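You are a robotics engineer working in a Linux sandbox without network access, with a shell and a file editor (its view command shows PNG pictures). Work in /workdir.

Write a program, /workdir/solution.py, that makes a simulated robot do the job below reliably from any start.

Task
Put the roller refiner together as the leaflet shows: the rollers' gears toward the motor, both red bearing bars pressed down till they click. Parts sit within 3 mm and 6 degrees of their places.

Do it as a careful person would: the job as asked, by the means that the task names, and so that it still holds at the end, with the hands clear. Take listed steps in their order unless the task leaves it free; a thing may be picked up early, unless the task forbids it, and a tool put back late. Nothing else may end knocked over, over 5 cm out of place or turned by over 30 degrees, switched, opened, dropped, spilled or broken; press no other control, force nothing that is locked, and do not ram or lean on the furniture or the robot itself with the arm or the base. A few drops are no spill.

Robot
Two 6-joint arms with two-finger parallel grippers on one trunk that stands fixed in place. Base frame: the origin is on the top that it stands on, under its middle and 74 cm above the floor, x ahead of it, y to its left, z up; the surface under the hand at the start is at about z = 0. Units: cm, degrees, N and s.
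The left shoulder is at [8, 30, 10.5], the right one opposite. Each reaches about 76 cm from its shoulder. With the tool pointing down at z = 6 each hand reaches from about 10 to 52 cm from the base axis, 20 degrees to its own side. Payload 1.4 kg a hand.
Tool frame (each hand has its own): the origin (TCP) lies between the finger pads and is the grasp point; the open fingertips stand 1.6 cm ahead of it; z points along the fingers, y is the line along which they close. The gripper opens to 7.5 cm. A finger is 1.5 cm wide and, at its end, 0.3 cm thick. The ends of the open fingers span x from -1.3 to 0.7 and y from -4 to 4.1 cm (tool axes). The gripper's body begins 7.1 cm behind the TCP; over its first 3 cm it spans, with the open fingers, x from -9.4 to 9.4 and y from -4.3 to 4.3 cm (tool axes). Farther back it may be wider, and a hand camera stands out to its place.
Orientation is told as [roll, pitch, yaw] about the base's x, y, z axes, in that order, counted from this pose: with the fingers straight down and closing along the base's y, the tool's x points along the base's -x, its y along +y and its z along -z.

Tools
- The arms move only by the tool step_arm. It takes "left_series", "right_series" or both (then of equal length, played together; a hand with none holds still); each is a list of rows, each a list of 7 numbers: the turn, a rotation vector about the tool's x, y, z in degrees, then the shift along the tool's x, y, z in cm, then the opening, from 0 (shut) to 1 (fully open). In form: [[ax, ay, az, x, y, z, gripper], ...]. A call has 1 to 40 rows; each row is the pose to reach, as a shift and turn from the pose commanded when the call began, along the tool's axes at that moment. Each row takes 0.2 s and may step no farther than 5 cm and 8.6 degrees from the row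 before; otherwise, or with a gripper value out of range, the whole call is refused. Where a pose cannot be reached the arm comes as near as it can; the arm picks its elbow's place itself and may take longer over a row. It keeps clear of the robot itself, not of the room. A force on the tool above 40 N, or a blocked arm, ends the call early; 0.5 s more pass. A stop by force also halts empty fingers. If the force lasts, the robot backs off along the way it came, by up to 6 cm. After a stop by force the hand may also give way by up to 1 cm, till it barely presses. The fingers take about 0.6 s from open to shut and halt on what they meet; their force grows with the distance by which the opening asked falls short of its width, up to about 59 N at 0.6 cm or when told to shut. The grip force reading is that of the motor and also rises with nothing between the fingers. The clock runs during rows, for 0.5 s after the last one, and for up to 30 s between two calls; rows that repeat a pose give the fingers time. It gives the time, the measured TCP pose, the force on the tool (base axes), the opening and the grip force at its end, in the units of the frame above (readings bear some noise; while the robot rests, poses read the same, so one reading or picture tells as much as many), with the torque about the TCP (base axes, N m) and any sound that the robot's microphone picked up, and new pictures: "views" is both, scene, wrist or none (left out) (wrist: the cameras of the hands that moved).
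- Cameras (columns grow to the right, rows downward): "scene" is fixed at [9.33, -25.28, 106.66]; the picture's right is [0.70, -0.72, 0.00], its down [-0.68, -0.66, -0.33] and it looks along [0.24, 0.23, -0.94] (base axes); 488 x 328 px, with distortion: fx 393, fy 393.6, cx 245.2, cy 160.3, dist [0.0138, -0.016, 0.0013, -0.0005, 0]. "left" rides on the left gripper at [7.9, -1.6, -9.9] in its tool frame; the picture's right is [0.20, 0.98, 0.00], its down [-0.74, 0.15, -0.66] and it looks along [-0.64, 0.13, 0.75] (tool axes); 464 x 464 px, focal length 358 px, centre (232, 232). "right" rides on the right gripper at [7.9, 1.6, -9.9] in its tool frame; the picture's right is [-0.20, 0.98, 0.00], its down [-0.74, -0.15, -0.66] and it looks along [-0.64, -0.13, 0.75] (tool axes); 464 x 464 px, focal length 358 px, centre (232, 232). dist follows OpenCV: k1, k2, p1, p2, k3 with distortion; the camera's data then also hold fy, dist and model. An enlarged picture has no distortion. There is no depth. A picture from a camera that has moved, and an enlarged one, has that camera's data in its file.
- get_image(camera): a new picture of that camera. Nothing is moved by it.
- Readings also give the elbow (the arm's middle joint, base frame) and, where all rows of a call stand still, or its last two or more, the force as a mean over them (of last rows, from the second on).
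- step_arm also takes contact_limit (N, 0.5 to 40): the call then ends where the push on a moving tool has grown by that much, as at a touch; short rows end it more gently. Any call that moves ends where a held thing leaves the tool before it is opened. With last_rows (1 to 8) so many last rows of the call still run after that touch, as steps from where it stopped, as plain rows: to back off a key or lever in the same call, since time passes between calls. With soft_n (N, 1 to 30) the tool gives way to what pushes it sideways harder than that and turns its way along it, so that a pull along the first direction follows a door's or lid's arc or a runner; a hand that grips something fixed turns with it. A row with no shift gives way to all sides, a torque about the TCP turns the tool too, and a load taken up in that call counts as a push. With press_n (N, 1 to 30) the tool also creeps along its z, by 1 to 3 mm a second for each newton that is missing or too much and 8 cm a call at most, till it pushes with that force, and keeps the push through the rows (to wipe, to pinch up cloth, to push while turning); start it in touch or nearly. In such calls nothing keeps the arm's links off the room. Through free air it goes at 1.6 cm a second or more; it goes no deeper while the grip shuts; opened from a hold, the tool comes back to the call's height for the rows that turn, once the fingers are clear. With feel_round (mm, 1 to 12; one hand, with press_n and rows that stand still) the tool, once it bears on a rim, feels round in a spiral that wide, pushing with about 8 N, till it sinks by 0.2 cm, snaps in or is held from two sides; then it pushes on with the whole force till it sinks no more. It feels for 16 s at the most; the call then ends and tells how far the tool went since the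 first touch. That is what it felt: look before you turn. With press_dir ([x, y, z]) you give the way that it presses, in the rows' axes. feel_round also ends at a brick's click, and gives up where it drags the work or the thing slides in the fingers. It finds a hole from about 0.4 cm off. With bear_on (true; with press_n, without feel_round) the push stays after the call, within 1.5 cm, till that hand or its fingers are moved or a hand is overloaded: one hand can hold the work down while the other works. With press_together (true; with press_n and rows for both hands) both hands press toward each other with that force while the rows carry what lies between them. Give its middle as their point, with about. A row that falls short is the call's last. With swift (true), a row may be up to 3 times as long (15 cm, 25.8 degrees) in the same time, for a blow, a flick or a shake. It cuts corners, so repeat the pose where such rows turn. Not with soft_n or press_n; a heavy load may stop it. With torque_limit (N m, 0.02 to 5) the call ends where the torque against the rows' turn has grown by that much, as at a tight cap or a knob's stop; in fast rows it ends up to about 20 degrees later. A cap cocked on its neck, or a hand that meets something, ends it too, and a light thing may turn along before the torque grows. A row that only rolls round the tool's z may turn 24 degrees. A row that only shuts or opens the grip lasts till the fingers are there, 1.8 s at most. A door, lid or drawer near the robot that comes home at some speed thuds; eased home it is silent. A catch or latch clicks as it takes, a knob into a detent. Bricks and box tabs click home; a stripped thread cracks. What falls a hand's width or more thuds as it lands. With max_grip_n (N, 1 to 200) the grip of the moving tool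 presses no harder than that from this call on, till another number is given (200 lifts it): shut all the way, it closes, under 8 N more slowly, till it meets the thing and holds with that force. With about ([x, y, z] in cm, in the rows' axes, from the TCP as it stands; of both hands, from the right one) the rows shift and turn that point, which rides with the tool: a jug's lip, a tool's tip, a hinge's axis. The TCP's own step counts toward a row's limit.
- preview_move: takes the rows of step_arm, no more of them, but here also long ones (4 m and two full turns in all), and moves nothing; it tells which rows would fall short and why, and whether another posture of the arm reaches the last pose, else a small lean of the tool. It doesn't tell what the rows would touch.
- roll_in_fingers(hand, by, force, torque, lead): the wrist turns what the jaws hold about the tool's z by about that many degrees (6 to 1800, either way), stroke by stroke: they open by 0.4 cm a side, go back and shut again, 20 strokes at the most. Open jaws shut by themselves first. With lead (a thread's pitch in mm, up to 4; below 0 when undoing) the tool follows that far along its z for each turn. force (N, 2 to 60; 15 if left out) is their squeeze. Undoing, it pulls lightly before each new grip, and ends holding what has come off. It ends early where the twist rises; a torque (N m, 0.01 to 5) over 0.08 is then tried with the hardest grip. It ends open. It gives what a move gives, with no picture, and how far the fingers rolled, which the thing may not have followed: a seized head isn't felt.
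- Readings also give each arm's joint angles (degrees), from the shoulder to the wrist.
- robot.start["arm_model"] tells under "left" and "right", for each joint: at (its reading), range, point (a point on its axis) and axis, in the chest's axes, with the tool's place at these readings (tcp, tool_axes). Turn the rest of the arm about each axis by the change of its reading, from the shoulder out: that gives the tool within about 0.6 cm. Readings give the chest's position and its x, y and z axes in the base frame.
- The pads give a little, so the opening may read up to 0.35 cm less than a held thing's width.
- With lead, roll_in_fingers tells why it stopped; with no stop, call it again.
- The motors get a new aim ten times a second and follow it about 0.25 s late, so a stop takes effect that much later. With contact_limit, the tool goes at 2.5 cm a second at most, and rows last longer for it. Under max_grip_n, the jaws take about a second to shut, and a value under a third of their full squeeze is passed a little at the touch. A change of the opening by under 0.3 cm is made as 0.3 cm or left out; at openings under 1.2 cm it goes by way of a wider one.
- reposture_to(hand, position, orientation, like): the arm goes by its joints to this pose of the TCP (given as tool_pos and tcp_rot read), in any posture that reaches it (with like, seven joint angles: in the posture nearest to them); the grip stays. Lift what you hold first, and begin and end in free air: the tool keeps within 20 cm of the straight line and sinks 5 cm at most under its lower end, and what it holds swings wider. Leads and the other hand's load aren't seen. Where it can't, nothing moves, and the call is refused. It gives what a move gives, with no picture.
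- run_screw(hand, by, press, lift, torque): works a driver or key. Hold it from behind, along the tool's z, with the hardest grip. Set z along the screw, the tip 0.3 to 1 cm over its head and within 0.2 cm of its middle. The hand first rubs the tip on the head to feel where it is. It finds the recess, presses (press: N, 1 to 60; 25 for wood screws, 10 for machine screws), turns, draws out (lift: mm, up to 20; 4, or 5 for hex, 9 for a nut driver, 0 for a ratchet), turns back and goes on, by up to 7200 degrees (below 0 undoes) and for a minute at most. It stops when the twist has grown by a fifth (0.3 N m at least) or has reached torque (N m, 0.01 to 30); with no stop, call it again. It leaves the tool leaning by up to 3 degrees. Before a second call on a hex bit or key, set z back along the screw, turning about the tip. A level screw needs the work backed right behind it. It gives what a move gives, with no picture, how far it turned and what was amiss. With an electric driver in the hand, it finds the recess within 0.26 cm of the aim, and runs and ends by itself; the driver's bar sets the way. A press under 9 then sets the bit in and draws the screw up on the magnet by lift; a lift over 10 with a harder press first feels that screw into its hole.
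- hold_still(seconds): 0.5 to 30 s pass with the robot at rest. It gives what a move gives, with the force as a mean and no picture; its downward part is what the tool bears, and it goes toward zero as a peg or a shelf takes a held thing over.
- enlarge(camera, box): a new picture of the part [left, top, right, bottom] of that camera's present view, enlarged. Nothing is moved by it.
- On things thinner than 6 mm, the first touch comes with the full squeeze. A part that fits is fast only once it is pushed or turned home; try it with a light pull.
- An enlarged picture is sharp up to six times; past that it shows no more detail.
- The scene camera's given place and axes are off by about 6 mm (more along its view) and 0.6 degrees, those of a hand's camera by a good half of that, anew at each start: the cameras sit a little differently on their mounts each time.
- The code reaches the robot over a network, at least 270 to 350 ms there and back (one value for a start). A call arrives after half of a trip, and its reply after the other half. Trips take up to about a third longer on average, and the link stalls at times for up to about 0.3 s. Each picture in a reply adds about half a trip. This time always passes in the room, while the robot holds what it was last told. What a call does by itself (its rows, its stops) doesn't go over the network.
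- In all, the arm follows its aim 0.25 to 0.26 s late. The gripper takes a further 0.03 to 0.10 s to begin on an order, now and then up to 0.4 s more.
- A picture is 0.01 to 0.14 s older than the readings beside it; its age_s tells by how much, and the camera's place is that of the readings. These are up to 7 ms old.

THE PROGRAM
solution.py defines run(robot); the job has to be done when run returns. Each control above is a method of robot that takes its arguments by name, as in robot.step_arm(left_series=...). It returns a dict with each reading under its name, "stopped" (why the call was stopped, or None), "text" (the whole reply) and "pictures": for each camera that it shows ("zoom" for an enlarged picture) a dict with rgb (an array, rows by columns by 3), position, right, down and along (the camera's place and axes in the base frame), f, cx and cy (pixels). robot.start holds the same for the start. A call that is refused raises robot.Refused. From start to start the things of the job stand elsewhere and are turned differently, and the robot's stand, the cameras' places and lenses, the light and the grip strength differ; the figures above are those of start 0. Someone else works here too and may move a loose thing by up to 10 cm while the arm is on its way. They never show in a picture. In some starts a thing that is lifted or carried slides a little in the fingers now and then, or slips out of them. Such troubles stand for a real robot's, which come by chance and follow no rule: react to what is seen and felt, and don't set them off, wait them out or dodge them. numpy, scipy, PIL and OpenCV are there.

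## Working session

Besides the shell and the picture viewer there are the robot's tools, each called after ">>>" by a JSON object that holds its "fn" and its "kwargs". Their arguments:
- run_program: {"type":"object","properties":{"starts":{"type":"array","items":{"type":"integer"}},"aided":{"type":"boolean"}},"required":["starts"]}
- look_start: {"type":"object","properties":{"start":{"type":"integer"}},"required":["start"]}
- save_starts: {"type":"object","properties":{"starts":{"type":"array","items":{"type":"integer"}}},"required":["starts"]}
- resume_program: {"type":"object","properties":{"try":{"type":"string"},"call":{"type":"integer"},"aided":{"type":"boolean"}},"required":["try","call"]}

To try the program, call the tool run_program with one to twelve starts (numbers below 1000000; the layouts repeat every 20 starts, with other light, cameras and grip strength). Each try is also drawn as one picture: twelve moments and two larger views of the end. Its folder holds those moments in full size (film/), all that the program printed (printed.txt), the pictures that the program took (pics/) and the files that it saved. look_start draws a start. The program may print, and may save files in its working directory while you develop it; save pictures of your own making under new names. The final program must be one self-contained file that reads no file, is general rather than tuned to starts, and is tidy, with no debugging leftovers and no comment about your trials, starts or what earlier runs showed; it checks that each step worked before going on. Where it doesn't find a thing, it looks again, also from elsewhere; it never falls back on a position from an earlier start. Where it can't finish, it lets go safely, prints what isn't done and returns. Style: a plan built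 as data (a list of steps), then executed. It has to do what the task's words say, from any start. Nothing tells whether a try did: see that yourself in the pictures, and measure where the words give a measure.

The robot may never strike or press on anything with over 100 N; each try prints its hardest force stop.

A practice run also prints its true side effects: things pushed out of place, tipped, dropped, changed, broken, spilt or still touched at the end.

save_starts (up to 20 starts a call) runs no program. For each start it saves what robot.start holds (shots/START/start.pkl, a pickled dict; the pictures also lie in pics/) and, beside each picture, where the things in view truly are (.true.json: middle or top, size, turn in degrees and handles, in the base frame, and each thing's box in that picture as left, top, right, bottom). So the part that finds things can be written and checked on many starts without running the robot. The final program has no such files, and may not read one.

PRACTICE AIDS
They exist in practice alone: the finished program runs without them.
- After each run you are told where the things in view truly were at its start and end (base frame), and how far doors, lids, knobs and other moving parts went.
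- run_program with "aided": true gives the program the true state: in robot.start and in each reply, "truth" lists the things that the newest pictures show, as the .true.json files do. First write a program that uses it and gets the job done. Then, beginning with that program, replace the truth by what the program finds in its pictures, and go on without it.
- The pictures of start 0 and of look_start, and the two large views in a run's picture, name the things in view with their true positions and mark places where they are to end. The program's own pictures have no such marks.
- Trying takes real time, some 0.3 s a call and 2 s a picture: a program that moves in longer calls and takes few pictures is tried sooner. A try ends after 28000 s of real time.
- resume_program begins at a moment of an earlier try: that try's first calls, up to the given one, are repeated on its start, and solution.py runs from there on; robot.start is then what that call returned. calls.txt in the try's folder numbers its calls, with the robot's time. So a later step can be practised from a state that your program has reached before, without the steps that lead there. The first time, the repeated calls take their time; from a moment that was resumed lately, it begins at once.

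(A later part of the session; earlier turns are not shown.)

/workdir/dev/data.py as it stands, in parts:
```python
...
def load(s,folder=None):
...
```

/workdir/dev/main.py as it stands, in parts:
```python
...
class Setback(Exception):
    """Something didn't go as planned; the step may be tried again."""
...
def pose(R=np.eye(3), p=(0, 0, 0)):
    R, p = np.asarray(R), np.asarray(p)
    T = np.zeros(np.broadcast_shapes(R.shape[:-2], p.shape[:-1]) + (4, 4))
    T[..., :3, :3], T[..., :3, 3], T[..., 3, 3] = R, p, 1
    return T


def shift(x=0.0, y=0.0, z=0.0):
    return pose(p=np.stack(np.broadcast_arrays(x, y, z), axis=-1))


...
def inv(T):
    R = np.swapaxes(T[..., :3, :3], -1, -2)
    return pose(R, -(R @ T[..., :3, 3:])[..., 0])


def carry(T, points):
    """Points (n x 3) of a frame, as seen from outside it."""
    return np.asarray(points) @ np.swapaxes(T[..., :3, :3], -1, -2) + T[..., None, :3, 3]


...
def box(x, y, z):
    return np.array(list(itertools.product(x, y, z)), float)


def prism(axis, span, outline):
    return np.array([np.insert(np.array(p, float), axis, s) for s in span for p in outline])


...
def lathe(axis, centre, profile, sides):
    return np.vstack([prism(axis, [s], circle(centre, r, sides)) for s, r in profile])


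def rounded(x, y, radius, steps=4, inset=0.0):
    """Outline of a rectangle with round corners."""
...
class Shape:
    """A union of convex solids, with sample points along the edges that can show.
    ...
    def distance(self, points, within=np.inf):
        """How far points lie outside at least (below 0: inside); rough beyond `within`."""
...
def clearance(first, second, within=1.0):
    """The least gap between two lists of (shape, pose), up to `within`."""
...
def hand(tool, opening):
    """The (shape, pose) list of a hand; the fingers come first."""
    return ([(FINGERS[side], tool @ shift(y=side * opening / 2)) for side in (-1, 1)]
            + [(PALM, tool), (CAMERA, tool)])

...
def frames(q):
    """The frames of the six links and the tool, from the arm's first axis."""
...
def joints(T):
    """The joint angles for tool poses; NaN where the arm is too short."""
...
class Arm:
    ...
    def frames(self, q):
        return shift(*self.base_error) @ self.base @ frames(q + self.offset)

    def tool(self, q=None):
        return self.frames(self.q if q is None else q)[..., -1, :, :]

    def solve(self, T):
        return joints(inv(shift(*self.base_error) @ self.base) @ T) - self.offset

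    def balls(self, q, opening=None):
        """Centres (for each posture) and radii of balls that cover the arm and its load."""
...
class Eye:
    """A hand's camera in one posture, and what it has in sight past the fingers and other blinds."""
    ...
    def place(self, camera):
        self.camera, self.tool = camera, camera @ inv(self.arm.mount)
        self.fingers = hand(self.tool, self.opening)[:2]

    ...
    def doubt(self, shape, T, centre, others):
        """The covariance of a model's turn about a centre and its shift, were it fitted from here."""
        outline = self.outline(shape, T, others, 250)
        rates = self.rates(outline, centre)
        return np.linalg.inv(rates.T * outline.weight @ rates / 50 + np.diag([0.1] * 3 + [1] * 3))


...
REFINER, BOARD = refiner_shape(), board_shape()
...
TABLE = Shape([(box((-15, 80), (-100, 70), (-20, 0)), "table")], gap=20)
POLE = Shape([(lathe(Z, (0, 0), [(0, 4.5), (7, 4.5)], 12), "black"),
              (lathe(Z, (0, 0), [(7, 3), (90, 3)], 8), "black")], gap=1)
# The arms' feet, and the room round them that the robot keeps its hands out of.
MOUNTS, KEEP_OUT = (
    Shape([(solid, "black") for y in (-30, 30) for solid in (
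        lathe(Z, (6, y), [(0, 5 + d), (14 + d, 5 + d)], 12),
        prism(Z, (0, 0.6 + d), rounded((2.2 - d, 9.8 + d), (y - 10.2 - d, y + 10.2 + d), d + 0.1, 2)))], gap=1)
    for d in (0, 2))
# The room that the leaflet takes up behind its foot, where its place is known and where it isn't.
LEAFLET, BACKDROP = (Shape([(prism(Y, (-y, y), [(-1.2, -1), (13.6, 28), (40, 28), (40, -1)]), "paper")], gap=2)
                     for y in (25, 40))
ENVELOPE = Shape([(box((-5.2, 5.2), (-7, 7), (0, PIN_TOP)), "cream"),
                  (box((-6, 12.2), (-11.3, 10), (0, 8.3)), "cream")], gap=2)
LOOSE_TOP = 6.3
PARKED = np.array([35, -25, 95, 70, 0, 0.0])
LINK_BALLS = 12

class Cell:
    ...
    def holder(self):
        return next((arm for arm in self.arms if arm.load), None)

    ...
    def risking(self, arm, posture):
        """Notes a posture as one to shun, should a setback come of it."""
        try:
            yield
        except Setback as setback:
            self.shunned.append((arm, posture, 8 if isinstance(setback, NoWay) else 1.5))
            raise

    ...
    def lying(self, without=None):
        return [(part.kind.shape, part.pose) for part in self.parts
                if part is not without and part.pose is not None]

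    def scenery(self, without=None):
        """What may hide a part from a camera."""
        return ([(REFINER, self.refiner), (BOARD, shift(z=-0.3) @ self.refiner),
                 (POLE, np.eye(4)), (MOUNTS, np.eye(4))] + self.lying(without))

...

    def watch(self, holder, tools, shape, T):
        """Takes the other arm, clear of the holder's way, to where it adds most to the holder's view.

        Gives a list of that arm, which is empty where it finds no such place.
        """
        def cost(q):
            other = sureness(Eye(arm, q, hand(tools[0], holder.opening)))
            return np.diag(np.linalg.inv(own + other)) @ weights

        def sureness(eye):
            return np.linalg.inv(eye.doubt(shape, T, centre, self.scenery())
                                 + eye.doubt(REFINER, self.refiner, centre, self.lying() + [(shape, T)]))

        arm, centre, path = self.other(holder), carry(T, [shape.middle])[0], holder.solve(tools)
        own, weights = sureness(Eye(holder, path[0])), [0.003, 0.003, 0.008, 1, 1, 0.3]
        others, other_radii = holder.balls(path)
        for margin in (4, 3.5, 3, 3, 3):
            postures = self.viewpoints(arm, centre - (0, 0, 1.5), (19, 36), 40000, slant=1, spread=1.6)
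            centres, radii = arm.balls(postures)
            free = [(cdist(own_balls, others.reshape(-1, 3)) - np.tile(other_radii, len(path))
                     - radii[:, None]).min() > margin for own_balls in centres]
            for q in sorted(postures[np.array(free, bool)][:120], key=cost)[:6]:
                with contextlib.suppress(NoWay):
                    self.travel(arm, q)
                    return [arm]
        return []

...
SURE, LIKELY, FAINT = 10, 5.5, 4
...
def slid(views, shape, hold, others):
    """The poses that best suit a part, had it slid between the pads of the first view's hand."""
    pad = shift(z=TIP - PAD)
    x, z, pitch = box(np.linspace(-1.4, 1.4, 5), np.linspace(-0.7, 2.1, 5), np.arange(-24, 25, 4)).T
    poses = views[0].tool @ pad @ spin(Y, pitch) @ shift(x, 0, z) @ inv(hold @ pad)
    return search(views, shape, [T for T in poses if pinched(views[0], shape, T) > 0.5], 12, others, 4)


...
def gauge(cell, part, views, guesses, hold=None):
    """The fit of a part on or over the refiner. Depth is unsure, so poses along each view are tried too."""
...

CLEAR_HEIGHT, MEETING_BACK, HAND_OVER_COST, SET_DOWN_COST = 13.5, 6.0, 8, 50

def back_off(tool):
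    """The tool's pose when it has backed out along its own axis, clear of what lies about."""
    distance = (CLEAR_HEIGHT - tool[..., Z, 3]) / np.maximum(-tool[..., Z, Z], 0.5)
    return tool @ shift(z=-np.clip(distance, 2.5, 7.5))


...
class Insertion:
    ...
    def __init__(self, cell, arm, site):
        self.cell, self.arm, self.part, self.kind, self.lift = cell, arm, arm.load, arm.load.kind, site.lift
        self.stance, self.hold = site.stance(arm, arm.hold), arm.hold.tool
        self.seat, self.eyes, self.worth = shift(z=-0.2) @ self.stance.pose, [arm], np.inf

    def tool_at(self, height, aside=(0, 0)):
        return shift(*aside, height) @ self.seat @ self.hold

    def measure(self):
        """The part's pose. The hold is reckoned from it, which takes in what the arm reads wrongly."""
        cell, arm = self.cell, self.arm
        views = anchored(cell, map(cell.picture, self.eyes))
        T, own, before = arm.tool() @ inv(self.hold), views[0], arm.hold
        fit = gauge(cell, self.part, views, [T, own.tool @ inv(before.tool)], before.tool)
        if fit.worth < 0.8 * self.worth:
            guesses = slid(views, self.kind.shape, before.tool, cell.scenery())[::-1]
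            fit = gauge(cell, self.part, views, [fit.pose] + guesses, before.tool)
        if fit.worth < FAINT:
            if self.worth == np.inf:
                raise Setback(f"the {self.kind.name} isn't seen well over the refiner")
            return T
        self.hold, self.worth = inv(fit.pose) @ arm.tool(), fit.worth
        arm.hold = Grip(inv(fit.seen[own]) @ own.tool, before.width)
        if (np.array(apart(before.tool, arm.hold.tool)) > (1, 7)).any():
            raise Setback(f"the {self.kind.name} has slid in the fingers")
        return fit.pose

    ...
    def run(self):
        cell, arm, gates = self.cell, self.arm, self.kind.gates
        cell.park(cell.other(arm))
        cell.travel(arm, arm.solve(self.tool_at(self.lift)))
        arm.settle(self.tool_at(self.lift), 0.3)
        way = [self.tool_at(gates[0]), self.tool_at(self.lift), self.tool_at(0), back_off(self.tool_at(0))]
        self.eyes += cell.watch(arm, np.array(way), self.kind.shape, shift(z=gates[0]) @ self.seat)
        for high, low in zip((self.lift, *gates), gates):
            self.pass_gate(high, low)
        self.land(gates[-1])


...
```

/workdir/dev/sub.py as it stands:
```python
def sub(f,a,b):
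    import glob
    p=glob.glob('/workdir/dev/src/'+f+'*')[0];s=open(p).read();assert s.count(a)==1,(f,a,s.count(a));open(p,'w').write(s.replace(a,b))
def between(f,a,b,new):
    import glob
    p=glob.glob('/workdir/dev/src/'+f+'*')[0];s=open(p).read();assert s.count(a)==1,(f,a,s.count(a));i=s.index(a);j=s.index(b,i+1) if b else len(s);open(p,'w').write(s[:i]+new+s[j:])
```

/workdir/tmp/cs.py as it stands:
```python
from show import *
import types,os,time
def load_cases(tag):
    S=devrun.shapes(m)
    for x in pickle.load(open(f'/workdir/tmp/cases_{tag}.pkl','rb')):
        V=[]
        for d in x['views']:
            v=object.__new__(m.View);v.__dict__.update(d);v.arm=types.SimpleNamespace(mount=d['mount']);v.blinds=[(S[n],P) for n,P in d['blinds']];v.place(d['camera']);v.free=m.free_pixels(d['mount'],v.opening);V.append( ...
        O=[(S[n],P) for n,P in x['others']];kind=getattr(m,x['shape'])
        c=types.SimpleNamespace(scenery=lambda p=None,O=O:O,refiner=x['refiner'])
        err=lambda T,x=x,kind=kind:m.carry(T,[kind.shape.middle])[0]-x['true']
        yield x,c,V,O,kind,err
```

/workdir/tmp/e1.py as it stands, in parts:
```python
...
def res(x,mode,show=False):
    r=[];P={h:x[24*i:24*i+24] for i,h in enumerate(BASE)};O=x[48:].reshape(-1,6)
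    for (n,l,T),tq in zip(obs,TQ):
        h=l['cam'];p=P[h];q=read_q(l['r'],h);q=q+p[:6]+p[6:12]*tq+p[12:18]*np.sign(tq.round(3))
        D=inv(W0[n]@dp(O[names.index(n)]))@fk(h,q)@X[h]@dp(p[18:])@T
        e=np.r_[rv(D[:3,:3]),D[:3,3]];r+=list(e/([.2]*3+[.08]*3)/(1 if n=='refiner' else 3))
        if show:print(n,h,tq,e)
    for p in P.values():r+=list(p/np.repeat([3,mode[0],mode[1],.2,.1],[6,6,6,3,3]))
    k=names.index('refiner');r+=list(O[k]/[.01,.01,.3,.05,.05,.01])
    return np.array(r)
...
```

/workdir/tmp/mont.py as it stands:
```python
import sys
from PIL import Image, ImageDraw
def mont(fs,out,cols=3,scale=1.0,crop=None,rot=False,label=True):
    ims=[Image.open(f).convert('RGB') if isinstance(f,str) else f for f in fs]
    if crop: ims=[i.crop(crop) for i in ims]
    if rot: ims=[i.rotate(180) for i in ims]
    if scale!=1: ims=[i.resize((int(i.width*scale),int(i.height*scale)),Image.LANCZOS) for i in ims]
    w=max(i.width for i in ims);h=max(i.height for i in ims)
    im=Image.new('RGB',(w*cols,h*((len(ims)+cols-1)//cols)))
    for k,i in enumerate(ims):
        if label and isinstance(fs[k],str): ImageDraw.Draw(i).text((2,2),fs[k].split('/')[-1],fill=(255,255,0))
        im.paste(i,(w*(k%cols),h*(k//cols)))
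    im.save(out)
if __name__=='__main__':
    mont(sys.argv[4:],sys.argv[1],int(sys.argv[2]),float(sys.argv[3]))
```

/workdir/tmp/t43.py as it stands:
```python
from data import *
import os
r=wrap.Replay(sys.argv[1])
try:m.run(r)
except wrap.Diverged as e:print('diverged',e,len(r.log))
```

```bash
cd /workdir && cat > tmp/t63.py <<'E'
from data import *
import pickle,wrap
for run,calls in (('026_start165',[346]),('026_start175',[364,378,395])):
    D=pickle.load(open(f'runs/{run}/log.pkl','rb'))
    log=D['log'] if isinstance(D,dict) else D[0]
    for k in calls:
        name,args,rep=log[k]
        print(run,k,[l for l in rep['text'].splitlines() if 'reach' in l])
        q=np.array(rep['right_joint angles']);print(q,rep['right_tool_pos'],rep['right_tcp_rot'],rep['right_opening'])
        R=m.Rotation.from_euler('xyz',rep['right_tcp_rot'],degrees=True).as_matrix();T=m.pose(R@m.DOWN,rep['right_tool_pos'])
        H=m.hand(T,rep['right_opening'])
        print('pole',[round(m.clearance([h],[(m.POLE,np.eye(4))],5),2) for h in H],'mounts',[round(m.clearance([h],[(m.MOUNTS,np.eye(4))],5),2) for h in H])
        rows=np.array(args['right_series']);print(len(rows),rows[-1])
E
./py tmp/t63.py
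```

```text
026_start165 346 ["right hand out of reach, approached as far as the arm can: row 7 (row 7: the arm would meet the robot's body; short by 0.4 cm and 0.0 degrees)"]
[ 85.6  -5.7   0.  132.1  46.1  82.7 -53. ] [9.15, -6.97, 2.59] [-1.6, -10.3, 139.2] 1.9
pole [np.float64(0.56), np.float64(0.05), np.float64(0.35), 5] mounts [5, 5, 5, 5]
8 [-0.65  0.64  0.04  0.19  0.31  2.99  0.25]
026_start175 364 ["right hand out of reach, approached as far as the arm can: row 4 (row 4: the arm would meet the robot's body; short by 0.5 cm and 0.0 degrees)"]
[ 96.5 -35.1   0.  151.5  34.8  60.8 -42.9] [-1.71, -10.86, 4.58] [-1.1, -40.2, 147.4] 3.49
pole [np.float64(2.11), 5, np.float64(2.58), 5] mounts [5, 5, 5, np.float64(3.05)]
8 [-0.39  0.46  0.81  0.38  0.34  2.86  0.47]
026_start175 378 ["right hand out of reach, approached as far as the arm can: row 5 (row 5: the arm would meet the robot's body; short by 0.7 cm and 0.0 degrees)"]
[ 96.8 -34.8   0.  151.6  34.1  61.  -42.6] [-1.82, -10.75, 4.47] [-1.3, -40.1, 147.6] 3.49
pole [np.float64(2.03), 5, np.float64(2.58), 5] mounts [5, 5, 5, np.float64(3.1)]
8 [-0.72  0.62  0.61  0.56  0.36  2.87  0.47]
026_start175 395 ["right hand out of reach, approached as far as the arm can: row 8 (row 8: the arm would meet the robot's body; short by 0.4 cm and 0.0 degrees)"]
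[103.5 -29.9   0.  150.6  30.8  67.3 -37.5] [-2.81, -10.3, 3.45] [-1.5, -35.8, 147.4] 3.49
pole [np.float64(2.28), 5, np.float64(2.62), 5] mounts [5, 5, 5, np.float64(3.08)]
8 [-0.49  0.63  0.71  0.43  0.4   2.87  0.47]
```

```bash
cd /workdir && cat >> tmp/t63.py <<'E'
        sh,Th=H[3];P=m.carry(Th,sh.points);d=m.MOUNTS.distance(P,8);print('nearest hand point',P[d.argmin()],'tool frame',m.carry(m.inv(T),P)[d.argmin()],d.min())
        a=type('A',(),{})();qq=m.joints(m.inv(m.shift(6,-30,10.5))@T);F=m.shift(6,-30,10.5)@m.frames(qq)
        B=[(m.carry(F[i],[c])[0],r) for i,c,r in m.BALLS[:12]]
        print('links to pole',[round(float(m.POLE.distance(c[None],20)[0]-r),1) for c,r in B]);print('links to mounts',[round(float(m.MOUNTS.distance(c[None],20)[0]-r),1) for c,r in B])
        print('hand to upper arm',[round(float(m.norm(P-c,axis=1).min()-r),1) for c,r in B[:5]])
E
./py tmp/t63.py | grep -v "^\["; sed -n 1,200p dev/src/20_models.py | grep -n "def hand" -B32 -A12
```

```text
026_start165 346 ["right hand out of reach, approached as far as the arm can: row 7 (row 7: the arm would meet the robot's body; short by 0.4 cm and 0.0 degrees)"]
pole [np.float64(0.56), np.float64(0.05), np.float64(0.35), 5] mounts [5, 5, 5, 5]
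8 [-0.65  0.64  0.04  0.19  0.31  2.99  0.25]
nearest hand point [ 18.93 -11.52   9.84] tool frame [ 8.91 -3.2  -8.9 ] 8.018525004795285
links to pole [19.3, 19.9, 20.6, 21.2, 16.5, 10.8, 6.7, 3.3, 3.5, 0.7, 3.5, 2.7]
links to mounts [-1.5, 4.9, 11.4, 17.8, 20.7, 16.6, 12.4, 13.2, 14.2, 15.2, 14.7, 10.6]
hand to upper arm [10.5, 13.9, 18.5, 23.8, 23.5]
026_start175 364 ["right hand out of reach, approached as far as the arm can: row 4 (row 4: the arm would meet the robot's body; short by 0.5 cm and 0.0 degrees)"]
pole [np.float64(2.11), 5, np.float64(2.58), 5] mounts [5, 5, 5, np.float64(3.05)]
8 [-0.39  0.46  0.81  0.38  0.34  2.86  0.47]
nearest hand point [  9.54 -22.14   7.58] tool frame [  9.94   3.2  -12.4 ] 3.666288375854492
links to pole [22.6, 26.3, 30.0, 33.7, 28.0, 21.8, 15.5, 11.3, 9.9, 2.3, 8.4, 5.4]
links to mounts [-2.8, 2.5, 7.8, 13.1, 17.2, 14.1, 11.0, 8.1, 5.1, 10.5, 6.8, 8.5]
hand to upper arm [8.1, 14.1, 20.4, 26.7, 25.0]
026_start175 378 ["right hand out of reach, approached as far as the arm can: row 5 (row 5: the arm would meet the robot's body; short by 0.7 cm and 0.0 degrees)"]
pole [np.float64(2.03), 5, np.float64(2.58), 5] mounts [5, 5, 5, np.float64(3.1)]
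8 [-0.72  0.62  0.61  0.56  0.36  2.87  0.47]
nearest hand point [  9.44 -22.02   7.49] tool frame [  9.94   3.2  -12.4 ] 3.7178220748901367
links to pole [22.6, 26.2, 29.9, 33.6, 27.8, 21.6, 17.0, 11.2, 9.8, 2.2, 8.3, 5.3]
links to mounts [-2.8, 2.6, 7.9, 13.2, 17.2, 14.1, 10.9, 8.0, 5.0, 10.6, 6.9, 8.7]
hand to upper arm [8.2, 14.2, 20.5, 26.8, 25.1]
026_start175 395 ["right hand out of reach, approached as far as the arm can: row 8 (row 8: the arm would meet the robot's body; short by 0.4 cm and 0.0 degrees)"]
pole [np.float64(2.28), 5, np.float64(2.62), 5] mounts [5, 5, 5, np.float64(3.08)]
8 [-0.49  0.63  0.71  0.43  0.4   2.87  0.47]
nearest hand point [  8.21 -21.52   7.27] tool frame [ 10.2    3.2  -12.15] 3.563690185546875
links to pole [22.0, 25.2, 28.3, 31.5, 25.6, 19.8, 15.5, 10.0, 8.7, 1.3, 7.3, 4.6]
links to mounts [-2.4, 3.2, 8.8, 14.4, 18.0, 14.4, 10.8, 7.5, 5.5, 11.5, 7.9, 10.3]
hand to upper arm [8.3, 14.3, 20.5, 26.8, 25.4]
107-    solids, marks = ears(0, 1.2, "steel")
108-    side = [(-2.18, 0.85), (-2.18, 2.71), (0.99, 2.72), (3.39, 0.44), (3.39, -1.34)]
109-    solids.append((prism(Y, (-3.55, 3.55), [(-2.9, 1.37), (3.39, -1.13), (3.39, -1.34),
110-                                            (-2.84, 1.2)]), "steel"))
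111-    solids += [(prism(Y, (3.55 * s, 3.75 * s), side), "steel") for s in (-1, 1)]
112-    return Shape(solids, marks, gap=0.15)
113-
114-
115-def finger_shape(side):
116-    """The finger on that side of the tool's y, with its pad at y = 0."""
117-    sections = [box((back, front), (side * inner, side * outer), (z,))
118-                for z, front, back, inner, outer in (
119-                    (TIP, 0.57, -0.59, 0, 0.27), (-1.16, 0.58, -2.91, 0.06, 0.74),
120-                    (-3.62, 0.62, -5.22, 0.24, 1.75), (-4.95, 0.56, -7.62, 0.41, 2.36),
121-                    (-5.25, 0.56, -9.26, 0.41, 2.36), (-6.24, 0.38, -9.26, 0.47, 2.51))]
122-    return Shape([(np.vstack(pair), "black") for pair in zip(sections, sections[1:])])
123-
124-
125-def palm_shape():
126-    """The gripper behind its fingers, with the camera of either hand."""
127-    return Shape([(box((-9.4, 0.5), (-4.5, 4.5), (-6.2, -8.5)), "black"),
128-                  (lathe(Z, (-4.4, 0), [(-8.5, 2.9), (-18, 2.9)], 12), "black"),
129-                  (box((-9.8, -7), (-1.5, 1.5), (-8.5, -11)), "black")], gap=0.5)
130-
131-
132-TIP, PAD, FULL_OPENING = 1.55, 0.5, 7.5
133-FINGERS = {side: finger_shape(side) for side in (-1, 1)}
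134-PALM = palm_shape()
135-CAMERA = Shape([(box((6.6, 10.2), (-3.2, 3.2), (-8.9, -12.4)), "black"),
136-                (box((-2, 7), (-1.8, 1.8), (-10, -12.4)), "black")], gap=0.5)
137-
138-
139:def hand(tool, opening):
140-    """The (shape, pose) list of a hand; the fingers come first."""
141-    return ([(FINGERS[side], tool @ shift(y=side * opening / 2)) for side in (-1, 1)]
142-            + [(PALM, tool), (CAMERA, tool)])
```

```bash
cd /workdir && PYTHONPATH=dev python3 - <<'E'
from sub import *
between('60','POLE = Shape(','# The room that the leaflet','''POLE = Shape([(lathe(Z, (0, 0), [(0, 4.5), (7, 4.5)], 12), "black"),
              (lathe(Z, (0, 0), [(7, 3), (90, 3)], 8), "black")], gap=1)


def mounts(round_base, round_foot):
    """The solids of the arms' bases and feet, grown by some margins."""
    a, b = round_base, round_foot
    return [(solid, "black") for y in (-30, 30) for solid in (
        lathe(Z, (6, y), [(0, 5 + a), (14 + a, 5 + a)], 12),
        prism(Z, (0, 0.6 + b), rounded((2.2 - b, 9.8 + b), (y - 10.2 - b, y + 10.2 + b), b + 0.1, 2)))]


MOUNTS = Shape(mounts(0, 0), gap=1)
# The room that the robot keeps its hands out of.
KEEP_OUT = Shape(mounts(3.2, 2) + [(lathe(Z, (0, 0), [(0, 5.1), (7.6, 5.1)], 12), "black")], gap=1)
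''')
sub('60','else 1.5))','else 3))')
sub('70','HAND_OVER_COST, SET_DOWN_COST = 13.5, 6.0, 8, 50','HAND_OVER_COST, SET_DOWN_COST = 13.5, 6.0, 8, 30')
between('60','    def watch(','        others, other_radii = holder.balls(path)','''    def watch(self, holder, shape, hold, poses, way):
        """Takes the other arm, clear of the holder's way, to where it adds most to the holder's views of its load.

        Gives a list of that arm, which is empty where it finds no such place.
        """
        def cost(q):
            others = [sureness(Eye(arm, q, hand(T @ hold, holder.opening)), T) for T in poses]
            return np.diagonal(np.linalg.inv(np.add(own, others)), 0, 1, 2).sum(0) @ [0.003, 0.003, 0.008, 1, 1, 0.3]

        def sureness(eye, T):
            middle = carry(T, [shape.middle])[0]
            return np.linalg.inv(eye.doubt(shape, T, middle, self.scenery())
                                 + eye.doubt(REFINER, self.refiner, middle, self.lying() + [(shape, T)]))

        arm, centre, path = self.other(holder), carry(poses[0], [shape.middle])[0], holder.solve(way)
        own = [sureness(Eye(holder, holder.solve(T @ hold)), T) for T in poses]
''')
sub('80','''        way = [self.tool_at(gates[0]), self.tool_at(self.lift), self.tool_at(0), back_off(self.tool_at(0))]
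        self.eyes += cell.watch(arm, np.array(way), self.kind.shape, shift(z=gates[0]) @ self.seat)
''','''        way = np.array([self.tool_at(self.lift), self.tool_at(gates[0]), self.tool_at(0), back_off(self.tool_at(0))])
        self.eyes += cell.watch(arm, self.kind.shape, self.hold, way[1:3] @ inv(self.hold), way)
''')
sub('80','''        if fit.worth < 0.8 * self.worth:
            guesses = slid(views, self.kind.shape, before.tool, cell.scenery())[::-1]
            fit = gauge(cell, self.part, views, [fit.pose] + guesses, before.tool)
        if fit.worth < FAINT:
            if self.worth == np.inf:
                raise Setback(f"the {self.kind.name} isn't seen well over the refiner")
            return T
        self.hold, self.worth = inv(fit.pose) @ arm.tool(), fit.worth
''','''        if not 0 < 0.8 * self.worth < fit.worth:
            guesses = slid(views, self.kind.shape, before.tool, cell.scenery())[::-1]
            other = gauge(cell, self.part, views, [fit.pose] + guesses, before.tool)
            fit = other if other.worth > min(0.8 * self.worth, 2 * fit.worth) else fit
        if fit.worth < FAINT:
            if not self.worth:
                raise Setback(f"the {self.kind.name} isn't seen well over the refiner")
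            return T
        self.hold, self.worth = inv(fit.pose) @ arm.tool(), max(self.worth, fit.worth)
''')
sub('80','[arm], np.inf','[arm], 0')
E
time (for s in 0 5 14 15 16 17 18; do ./py tmp/t18.py $s > tmp/p$s.txt 2>&1 & sleep 1; done; wait); for s in 0 5 14 15 16 17 18; do grep -E "start|bar|FAIL|SETDOWN|Error" tmp/p$s.txt; done; nproc
```

```text
start 0
  bar    r 14.3 g62 w1.1 at[ 5.8 -0.2  0.6] z[0. 1. 0.] pick 0.9 o3.5 l2 MEET 4.6 g1 w1.2 at[0.  0.  0.6] z[ 0.3  0.  -0.9] seat 3.8 o3.6 l20 22.7s PRESS 1.8 r l35
  bar    r 12.9 g62 w1.1 at[ 5.8 -0.2  0.6] z[0. 1. 0.] pick 1.2 o2.5 l0 MEET 3.0 g1 w1.2 at[0.  0.  0.6] z[ 0.3  0.  -0.9] seat 2.2 o3.6 l20 8.5s PRESS 0.7 l l20
start 5
  bar    r 12.4 g62 w1.1 at[ 5.8 -0.2  0.6] z[0. 1. 0.] pick 0.7 o2.5 l2 MEET 3.0 g1 w1.2 at[0.  0.  0.6] z[ 0.3  0.  -0.9] seat 2.3 o3.6 l20 17.1s PRESS 1.8 r l35
  bar    r 14.4 g56 w1.1 at[-5.8 -0.2  0.6] z[-0.3  0.9  0. ] pick 2.4 o3.5 l20 MEET 3.3 g1 w1.2 at[0.  0.  0.6] z[ 0.3  0.  -0.9] seat 2.1 o3.6 l20 7.8s PRESS 0.7 l l20
start 14
  bar    r 2.4 g3 w1.2 at[0.  0.  0.6] z[-0.3  0.  -0.9] pick 0.2 o3.6 l19 seat 2.3 o3.6 l20 9.3s PRESS 1.0 r l20
  bar    r 39.7 g62 w1.1 at[ 5.8 -0.2  0.6] z[0. 1. 0.] pick 1.0 o2.5 l2 SETDOWN [17.93  0.57  1.5 ] 4.1s
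  bar    l 12.2 g62 w1.1 at[ 5.8 -0.2  0.6] z[0. 1. 0.] pick 0.6 o3.5 l0 MEET 2.9 g1 w1.2 at[0.  0.  0.6] z[ 0.3  0.  -0.9] seat 2.2 o3.6 l20 18.6s PRESS 1.0 r l20
start 15
  bar    r 12.4 g62 w1.1 at[ 5.8 -0.2  0.6] z[0. 1. 0.] pick 0.6 o3.5 l1 MEET 3.1 g1 w1.2 at[0.  0.  0.6] z[ 0.3  0.  -0.9] seat 2.1 o3.6 l20 15.2s PRESS 0.7 r l20
  bar    r 13.2 g62 w1.1 at[ 5.8 -0.2  0.6] z[0. 1. 0.] pick 1.4 o3.5 l1 MEET 3.1 g1 w1.2 at[0.  0.  0.6] z[ 0.3  0.  -0.9] seat 2.1 o3.6 l20 4.1s PRESS 0.7 r l20
start 16
  bar    r 2.4 g8 w1.2 at[0.  0.  0.6] z[ 0.3  0.  -0.9] pick 0.2 o3.6 l22 seat 2.3 o3.6 l20 9.8s PRESS 1.0 r l20
   bar FAIL
start 17
  pan    l 41.1 g37 w0.1 at[0.  3.6 1. ] z[ 0.  0. -1.] pick 2.1 o1.3 l5 SETDOWN [14.95  8.06  0.9 ] 8.0s
  bar    r 14.5 g62 w1.1 at[ 5.8 -0.2  0.6] z[0. 1. 0.] pick 1.0 o3.5 l4 MEET 4.8 g0 w1.2 at[0.  0.  0.6] z[ 0.6  0.  -0.8] seat 4.1 o3.6 l35 27.4s PRESS 1.8 l l35
  bar    r 12.5 g57 w1.1 at[-5.8 -0.2  0.6] z[0. 1. 0.] pick 0.6 o2.5 l2 MEET 3.2 g1 w1.2 at[0.  0.  0.6] z[ 0.3  0.  -0.9] seat 2.2 o3.6 l20 4.3s PRESS 1.5 l l20
  chute  r 39.2 g31 w0.2 at[ 0.3 -3.6  2.3] z[ 0.  0. -1.] pick 0.6 o2.6 l19 SETDOWN [17.8  -0.04  0.23] 1.1s
start 18
  bar    r 2.3 g1 w1.2 at[0.  0.  0.6] z[ 0.3  0.  -0.9] pick 0.2 o3.6 l21 seat 2.1 o3.6 l20 10.5s PRESS 1.1 r l20
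  bar    r 19.2 g55 w1.1 at[-5.8 -0.2  0.6] z[-0.6  0.8  0. ] pick 5.4 o3.5 l35 MEET 5.1 g1 w1.2 at[0.  0.  0.6] z[ 0.3  0.  -0.9] seat 2.1 o3.6 l20 8.9s PRESS 0.7 r l20
2
real	1m16.948s
user	2m26.569s
sys	0m1.369s
```

```bash
cd /workdir && PYTHONPATH=dev python3 - <<'E'
from sub import *
between('60','\n\ndef mounts(','# The room that the leaflet','''# The arms' feet, and the room round them and the pole that the robot keeps its hands out of.
MOUNTS, KEEP_OUT = (
    Shape([(solid, "black") for y in (-30, 30) for solid in (
        lathe(Z, (6, y), [(0, 5 + d), (14 + d, 5 + d)], 12),
        prism(Z, (0, 0.6 + d), rounded((2.2 - d, 9.8 + d), (y - 10.2 - d, y + 10.2 + d), d + 0.1, 2)))]
          + [(lathe(Z, (0, 0), [(0, 4.5 + 0.3 * d), (7 + 0.3 * d, 4.5 + 0.3 * d)], 12), "black")], gap=1)
    for d in (0, 2))
''')
sub('60','''POLE = Shape([(lathe(Z, (0, 0), [(0, 4.5), (7, 4.5)], 12), "black"),
              (lathe(Z, (0, 0), [(7, 3), (90, 3)], 8), "black")], gap=1)
''','''POLE = Shape([(lathe(Z, (0, 0), [(0, 4.5), (7, 4.5)], 12), "black"),
              (lathe(Z, (0, 0), [(7, 3), (90, 3)], 8), "black")], gap=1)
''')
E
sed -n 1,22p dev/src/60_cell.py; grep -n "POLE\|MOUNTS\|KEEP_OUT" dev/src/*
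```

```text
# ---------------------------------------------------------------- the cell

TABLE = Shape([(box((-15, 80), (-100, 70), (-20, 0)), "table")], gap=20)
POLE = Shape([(lathe(Z, (0, 0), [(0, 4.5), (7, 4.5)], 12), "black"),
              (lathe(Z, (0, 0), [(7, 3), (90, 3)], 8), "black")], gap=1)
# The arms' feet, and the room round them and the pole that the robot keeps its hands out of.
MOUNTS, KEEP_OUT = (
    Shape([(solid, "black") for y in (-30, 30) for solid in (
        lathe(Z, (6, y), [(0, 5 + d), (14 + d, 5 + d)], 12),
        prism(Z, (0, 0.6 + d), rounded((2.2 - d, 9.8 + d), (y - 10.2 - d, y + 10.2 + d), d + 0.1, 2)))]
          + [(lathe(Z, (0, 0), [(0, 4.5 + 0.3 * d), (7 + 0.3 * d, 4.5 + 0.3 * d)], 12), "black")], gap=1)
    for d in (0, 2))
# The room that the leaflet takes up behind its foot, where its place is known and where it isn't.
LEAFLET, BACKDROP = (Shape([(prism(Y, (-y, y), [(-1.2, -1), (13.6, 28), (40, 28), (40, -1)]), "paper")], gap=2)
                     for y in (25, 40))
ENVELOPE = Shape([(box((-5.2, 5.2), (-7, 7), (0, PIN_TOP)), "cream"),
                  (box((-6, 12.2), (-11.3, 10), (0, 8.3)), "cream")], gap=2)
LOOSE_TOP = 6.3
PARKED = np.array([35, -25, 95, 70, 0, 0.0])
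LINK_BALLS = 12
dev/src/60_cell.py:6:POLE = Shape([(lathe(Z, (0, 0), [(0, 4.5), (7, 4.5)], 12), "black"),
dev/src/60_cell.py:9:MOUNTS, KEEP_OUT = (
dev/src/60_cell.py:64:                 (POLE, np.eye(4)), (MOUNTS, np.eye(4))] + self.lying(without))
dev/src/60_cell.py:68:        return self.scenery(without) + [(TABLE, shift(z=-0.3)), (KEEP_OUT, np.eye(4)), self.leaflet]
dev/src/60_cell.py:82:        columns = [spans.min(2) - radii[LINK_BALLS:], (MOUNTS.distance(centres, 8) - radii)[:, 4:last]]
dev/src/60_cell.py:84:                    for shape, T in self.zones() + [(TABLE, np.eye(4)), (POLE, np.eye(4))]]
dev/src/60_cell.py:167:        walls = [(POLE, np.eye(4)), (MOUNTS, np.eye(4))]
dev/src/60_cell.py:256:    return points[(reach > 9) & (reach < 62) & (POLE.distance(points) > 2)]
```

```bash
cd /workdir && PYTHONPATH=dev python3 - <<'E'
from sub import *
between('60','TABLE = Shape(','# The room that the leaflet','''def body(margin):
    """The robot's pole and its arms' bases and feet, with a margin that is less round the pole."""
    d, e = margin, 0.3 * margin
    solids = [lathe(Z, (0, 0), [(0, 4.5 + e), (7 + e, 4.5 + e)], 12), lathe(Z, (0, 0), [(7, 3), (90, 3)], 8)]
    for y in (-30, 30):
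        foot = rounded((2.2 - d, 9.8 + d), (y - 10.2 - d, y + 10.2 + d), d + 0.1, 2)
        solids += [lathe(Z, (6, y), [(0, 5 + d), (14 + d, 5 + d)], 12), prism(Z, (0, 0.6 + d), foot)]
    return Shape([(solid, "black") for solid in solids], gap=1)


BODY, KEEP_OUT = body(0), body(2)
TABLE = Shape([(box((-15, 80), (-100, 70), (-20, 0)), "table")], gap=20)
''')
sub('60','''        return ([(REFINER, self.refiner), (BOARD, shift(z=-0.3) @ self.refiner),
                 (POLE, np.eye(4)), (MOUNTS, np.eye(4))] + self.lying(without))''','''        return [(REFINER, self.refiner), (BOARD, shift(z=-0.3) @ self.refiner), (BODY, np.eye(4))] + self.lying(without)''')
sub('60','''        columns = [spans.min(2) - radii[LINK_BALLS:], (MOUNTS.distance(centres, 8) - radii)[:, 4:last]]
''','''        columns = [spans.min(2) - radii[LINK_BALLS:]]
''')
sub('60','[(TABLE, np.eye(4)), (POLE, np.eye(4))]]','[(TABLE, np.eye(4)), (BODY, np.eye(4))]]')
sub('60','''        walls = [(POLE, np.eye(4)), (MOUNTS, np.eye(4))]
        walls += [] if self.refiner is None else [(ENVELOPE, self.refiner)]
''','''        walls = [(BODY, np.eye(4))] + ([] if self.refiner is None else [(ENVELOPE, self.refiner)])
''')
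sub('60','(POLE.distance(points) > 2)','(BODY.distance(points) > 2)')
E
sed -n 1,8p dev/src/60_cell.py; grep -n "POLE\|MOUNTS" dev/src/* dev/*.py tmp/t18.py tmp/t43.py tmp/cs.py tmp/t45.py| grep -v "^dev/main.py"; sed -n '/^class Shape/,$p' dev/src/10_geometry.py
```

```text
# ---------------------------------------------------------------- the cell

def body(margin):
    """The robot's pole and its arms' bases and feet, with a margin that is less round the pole."""
    d, e = margin, 0.3 * margin
    solids = [lathe(Z, (0, 0), [(0, 4.5 + e), (7 + e, 4.5 + e)], 12), lathe(Z, (0, 0), [(7, 3), (90, 3)], 8)]
dev/main_old.py:1108:POLE = Shape([(lathe(Z, (0, 0), [(0, 4.5), (7, 4.5)], 12), "black"),
dev/main_old.py:1111:MOUNTS, KEEP_OUT = (
dev/main_old.py:1151:                 (POLE, np.eye(4)), (MOUNTS, np.eye(4))] + self.lying(without))
dev/main_old.py:1169:        columns = [spans.min(2) - radii[LINK_BALLS:], (MOUNTS.distance(centres, 8) - radii)[:, 4:last]]
dev/main_old.py:1171:                    for shape, T in self.zones() + [(TABLE, np.eye(4)), (POLE, np.eye(4))]]
dev/main_old.py:1254:        walls = [(POLE, np.eye(4)), (MOUNTS, np.eye(4))]
dev/main_old.py:1342:    return points[(reach > 9) & (reach < 62) & (POLE.distance(points) > 2)]
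class Shape:
    """A union of convex solids, with sample points along the edges that can show.

    solids: (corners, paint), where a solid without paint shows no edges;
    marks: (outline, normal, paint), drawn on a face.
    """

    def __init__(self, solids, marks=(), gap=0.2):
        self.solids = [corners for corners, _ in solids]
        planes, edges = [], []
        for corners, paint in solids:
            hull = ConvexHull(corners)
            eq = hull.equations
            face = np.argmax(np.abs(eq[:, None] - eq[None]).sum(2) < 1e-4, axis=1)
            planes.append(eq[np.unique(face)])
            for f, neighbours in enumerate(hull.neighbors):
                for k, g in enumerate(neighbours):
                    if paint and f < g and face[f] != face[g]:
                        a, b = corners[np.delete(hull.simplices[f], k)]
                        edges.append((a, b, eq[f, :3], eq[g, :3], paint, False))
        for outline, normal, paint in marks:
            edges += [(a, b, normal, normal, paint, True)
                      for a, b in zip(outline, np.roll(outline, 1, axis=0))]
        self.planes = np.vstack(planes).astype(np.float32)
        self.first = np.cumsum([0] + [len(p) for p in planes[:-1]])
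        self.corners = np.vstack(self.solids)
        self.middle = (self.corners.min(0) + self.corners.max(0)) / 2
        self.half = np.ptp(self.corners, axis=0) / 2
        self.radius = norm(self.corners - self.middle, axis=1).max()
        self._sample(*map(np.array, zip(*edges)), gap)

    def _sample(self, a, b, n1, n2, paint, mark, gap):
        length = norm(b - a, axis=1)
        count = np.maximum(np.round(length / gap), 1).astype(int)
        edge = np.repeat(np.arange(len(a)), count)
        t = (np.arange(len(edge)) - (np.cumsum(count) - count)[edge] + 0.5) / count[edge]
        a, b, n1, n2, paint, mark = (v[edge] for v in (a, b, n1, n2, paint, mark))
        points, along = a + (b - a) * t[:, None], unit(b - a)
        # An edge that is flush with another solid, or buried in it, doesn't show.
        side, flat = np.cross(along, n1), (n1 * n2).sum(1) > 0.8
        buried = sum(self.distance(points + 0.03 * (np.cos(w) * n1 + np.sin(w) * side)) < 0
                     for w in (np.arange(12) + 0.5) * np.pi / 6)
        bare = (self.distance(points + 0.02 * n1) > 0) & (self.distance(points + 0.02 * n2) > 0)
        keep = mark | np.where(buried == 6, bare & flat, buried < 11)
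        self.points, self.along, self.n1, self.n2 = points[keep], along[keep], n1[keep], n2[keep]
        self.paint, self.sharp, self.hollow = paint[keep], (mark | ~flat)[keep], (buried > 6)[keep]
        self.length = (length / count)[edge][keep]

    def spaced(self, gap):
        """Edge points, thinned out to about one in each cube of that size."""
        return self.points[np.unique(np.round(self.points / gap), axis=0, return_index=True)[1]]

    def distance(self, points, within=np.inf):
        """How far points lie outside at least (below 0: inside); rough beyond `within`."""
        result = (np.abs(points - self.middle) - self.half).max(-1)
        near = result < within
        if near.any():
            d = points[near].astype(np.float32) @ self.planes[:, :3].T + self.planes[:, 3]
            result[near] = np.maximum.reduceat(d, self.first, axis=1).min(1)
        return result

    def hides(self, eye, points, grow=-0.004):
        """Which points the shape, grown by a margin, hides from an eye."""
        length, ray, centre = norm(points - eye, axis=1), unit(points - eye), self.middle - eye
        near = centre @ centre - (ray @ centre) ** 2 < (self.radius + grow) ** 2
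        hidden = np.zeros(len(points), bool)
        if near.any():
            rate = ray[near].astype(np.float32) @ self.planes[:, :3].T
            rate[rate == 0] = 1e-9
            t = (grow - self.planes[:, :3] @ eye - self.planes[:, 3]).astype(np.float32) / rate
            enter = np.maximum.reduceat(np.where(rate < 0, t, 0), self.first, axis=1)
            leave = np.minimum.reduceat(np.where(rate > 0, t, 1e9), self.first, axis=1)
            hidden[near] = ((enter < leave) & (enter < length[near, None] - 0.06)).any(1)
        return hidden

    def edges_seen(self, eye, most):
        """The edge points that show from an eye, which are on a rim, and the length for each."""
        front1 = ((eye - self.points) * self.n1).sum(1) > 0
        front2 = ((eye - self.points) * self.n2).sum(1) > 0
        rim = (front1 != front2) & ~self.hollow
        k = np.flatnonzero(rim | (self.hollow & (front1 | front2)) | (self.sharp & front1 & front2))
        stride = 1 + len(k) // most
        k = k[::stride][~self.hides(eye, self.points[k[::stride]])]
        return k, rim[k], stride * self.length[k]


def clearance(first, second, within=1.0):
    """The least gap between two lists of (shape, pose), up to `within`."""
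    gap = within
    for (a, A), (b, B) in itertools.product(first, second):
        T = inv(B) @ A
        if b.distance(carry(T, [a.middle]), 0)[0] < a.radius + within:
            gap = min(gap, b.distance(carry(T, a.points), gap).min(),
                      a.distance(carry(inv(T), b.points), gap).min())
    return gap
```

```bash
cd /workdir && sed -i '1d' dev/src/60_cell.py && sed -i '1i\\' dev/src/60_cell.py && ./py -c "import main" && time (./py tmp/t18.py 5 15 16 > tmp/pa.txt 2>&1 & sleep 2; ./py tmp/t18.py 14 17 18 > tmp/pb.txt 2>&1; wait); grep -hE "start|bar|FAIL|SETDOWN|Error" tmp/pa.txt tmp/pb.txt; ./py tmp/t43.py runs/025_start140 2>&1 | tail
```

```text
start 5
  bar    r 12.4 g62 w1.1 at[ 5.8 -0.2  0.6] z[0. 1. 0.] pick 0.7 o2.5 l2 MEET 3.0 g1 w1.2 at[0.  0.  0.6] z[ 0.3  0.  -0.9] seat 2.3 o3.6 l20 4.6s PRESS 1.8 r l35
  bar    r 14.4 g56 w1.1 at[-5.8 -0.2  0.6] z[-0.3  0.9  0. ] pick 2.4 o3.5 l20 MEET 3.3 g1 w1.2 at[0.  0.  0.6] z[ 0.3  0.  -0.9] seat 2.1 o3.6 l20 2.0s PRESS 0.7 l l20
start 15
  bar    r 12.4 g62 w1.1 at[ 5.8 -0.2  0.6] z[0. 1. 0.] pick 0.6 o3.5 l1 MEET 3.1 g1 w1.2 at[0.  0.  0.6] z[ 0.3  0.  -0.9] seat 2.1 o3.6 l20 4.1s PRESS 0.7 r l20
  bar    r 13.2 g62 w1.1 at[ 5.8 -0.2  0.6] z[0. 1. 0.] pick 1.4 o3.5 l1 MEET 3.1 g1 w1.2 at[0.  0.  0.6] z[ 0.3  0.  -0.9] seat 2.1 o3.6 l20 2.2s PRESS 0.7 r l20
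start 16
  bar    r 2.4 g8 w1.2 at[0.  0.  0.6] z[ 0.3  0.  -0.9] pick 0.2 o3.6 l22 seat 2.3 o3.6 l20 3.5s PRESS 1.0 r l20
  bar    r 18.8 g357 w1.1 at[ 5.8 -0.2  0.6] z[0.2 1.  0. ] pick 5.5 o3.5 l14 MEET 4.1 g0 w1.2 at[0.  0.  0.6] z[ 0.6  0.  -0.8] seat 3.4 o3.6 l35 2.4s PRESS 0.8 r l20
start 14
  bar    r 2.4 g3 w1.2 at[0.  0.  0.6] z[-0.3  0.  -0.9] pick 0.2 o3.6 l19 seat 2.3 o3.6 l20 2.5s PRESS 1.0 r l20
  bar    r 39.7 g62 w1.1 at[ 5.8 -0.2  0.6] z[0. 1. 0.] pick 1.0 o2.5 l2 SETDOWN [17.93  0.57  1.5 ] 1.1s
  bar    l 12.2 g62 w1.1 at[ 5.8 -0.2  0.6] z[0. 1. 0.] pick 0.6 o3.5 l0 MEET 2.9 g1 w1.2 at[0.  0.  0.6] z[ 0.3  0.  -0.9] seat 2.2 o3.6 l20 5.9s PRESS 1.0 r l20
start 17
  bar    r 14.6 g62 w1.1 at[ 5.8 -0.2  0.6] z[0. 1. 0.] pick 1.0 o3.5 l4 MEET 4.8 g0 w1.2 at[0.  0.  0.6] z[ 0.6  0.  -0.8] seat 4.1 o3.6 l35 7.9s PRESS 1.8 l l35
  bar    r 12.2 g57 w1.1 at[-5.8 -0.2  0.6] z[0. 1. 0.] pick 0.6 o2.5 l2 MEET 2.9 g1 w1.2 at[0.  0.  0.6] z[ 0.3  0.  -0.9] seat 2.2 o3.6 l20 2.4s PRESS 1.5 l l20
  chute  r 39.2 g31 w0.2 at[ 0.3 -3.6  2.3] z[ 0.  0. -1.] pick 0.6 o2.6 l19 SETDOWN [17.04 -0.47  0.23] 1.1s
start 18
  bar    r 2.3 g1 w1.2 at[0.  0.  0.6] z[ 0.3  0.  -0.9] pick 0.2 o3.6 l21 seat 2.1 o3.6 l20 3.3s PRESS 1.1 r l20
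  bar    l 14.9 g61 w1.1 at[ 5.8 -0.2  0.6] z[0.3 0.9 0. ] pick 2.9 o1.9 l20 MEET 3.3 g1 w1.2 at[0.  0.  0.6] z[ 0.3  0.  -0.9] seat 2.1 o3.6 l20 2.6s PRESS 0.7 r l20
Step: look over the table
diverged 18 560
real	1m2.919s
user	1m56.028s
sys	0m0.656s
```

```bash
cd /workdir && ./py -c "import main" && cat solution.py
```

```text
import sys;sys.path.insert(0,'/workdir/dev')
import main, devrun
def run(robot):
    devrun.run(robot, main)
```

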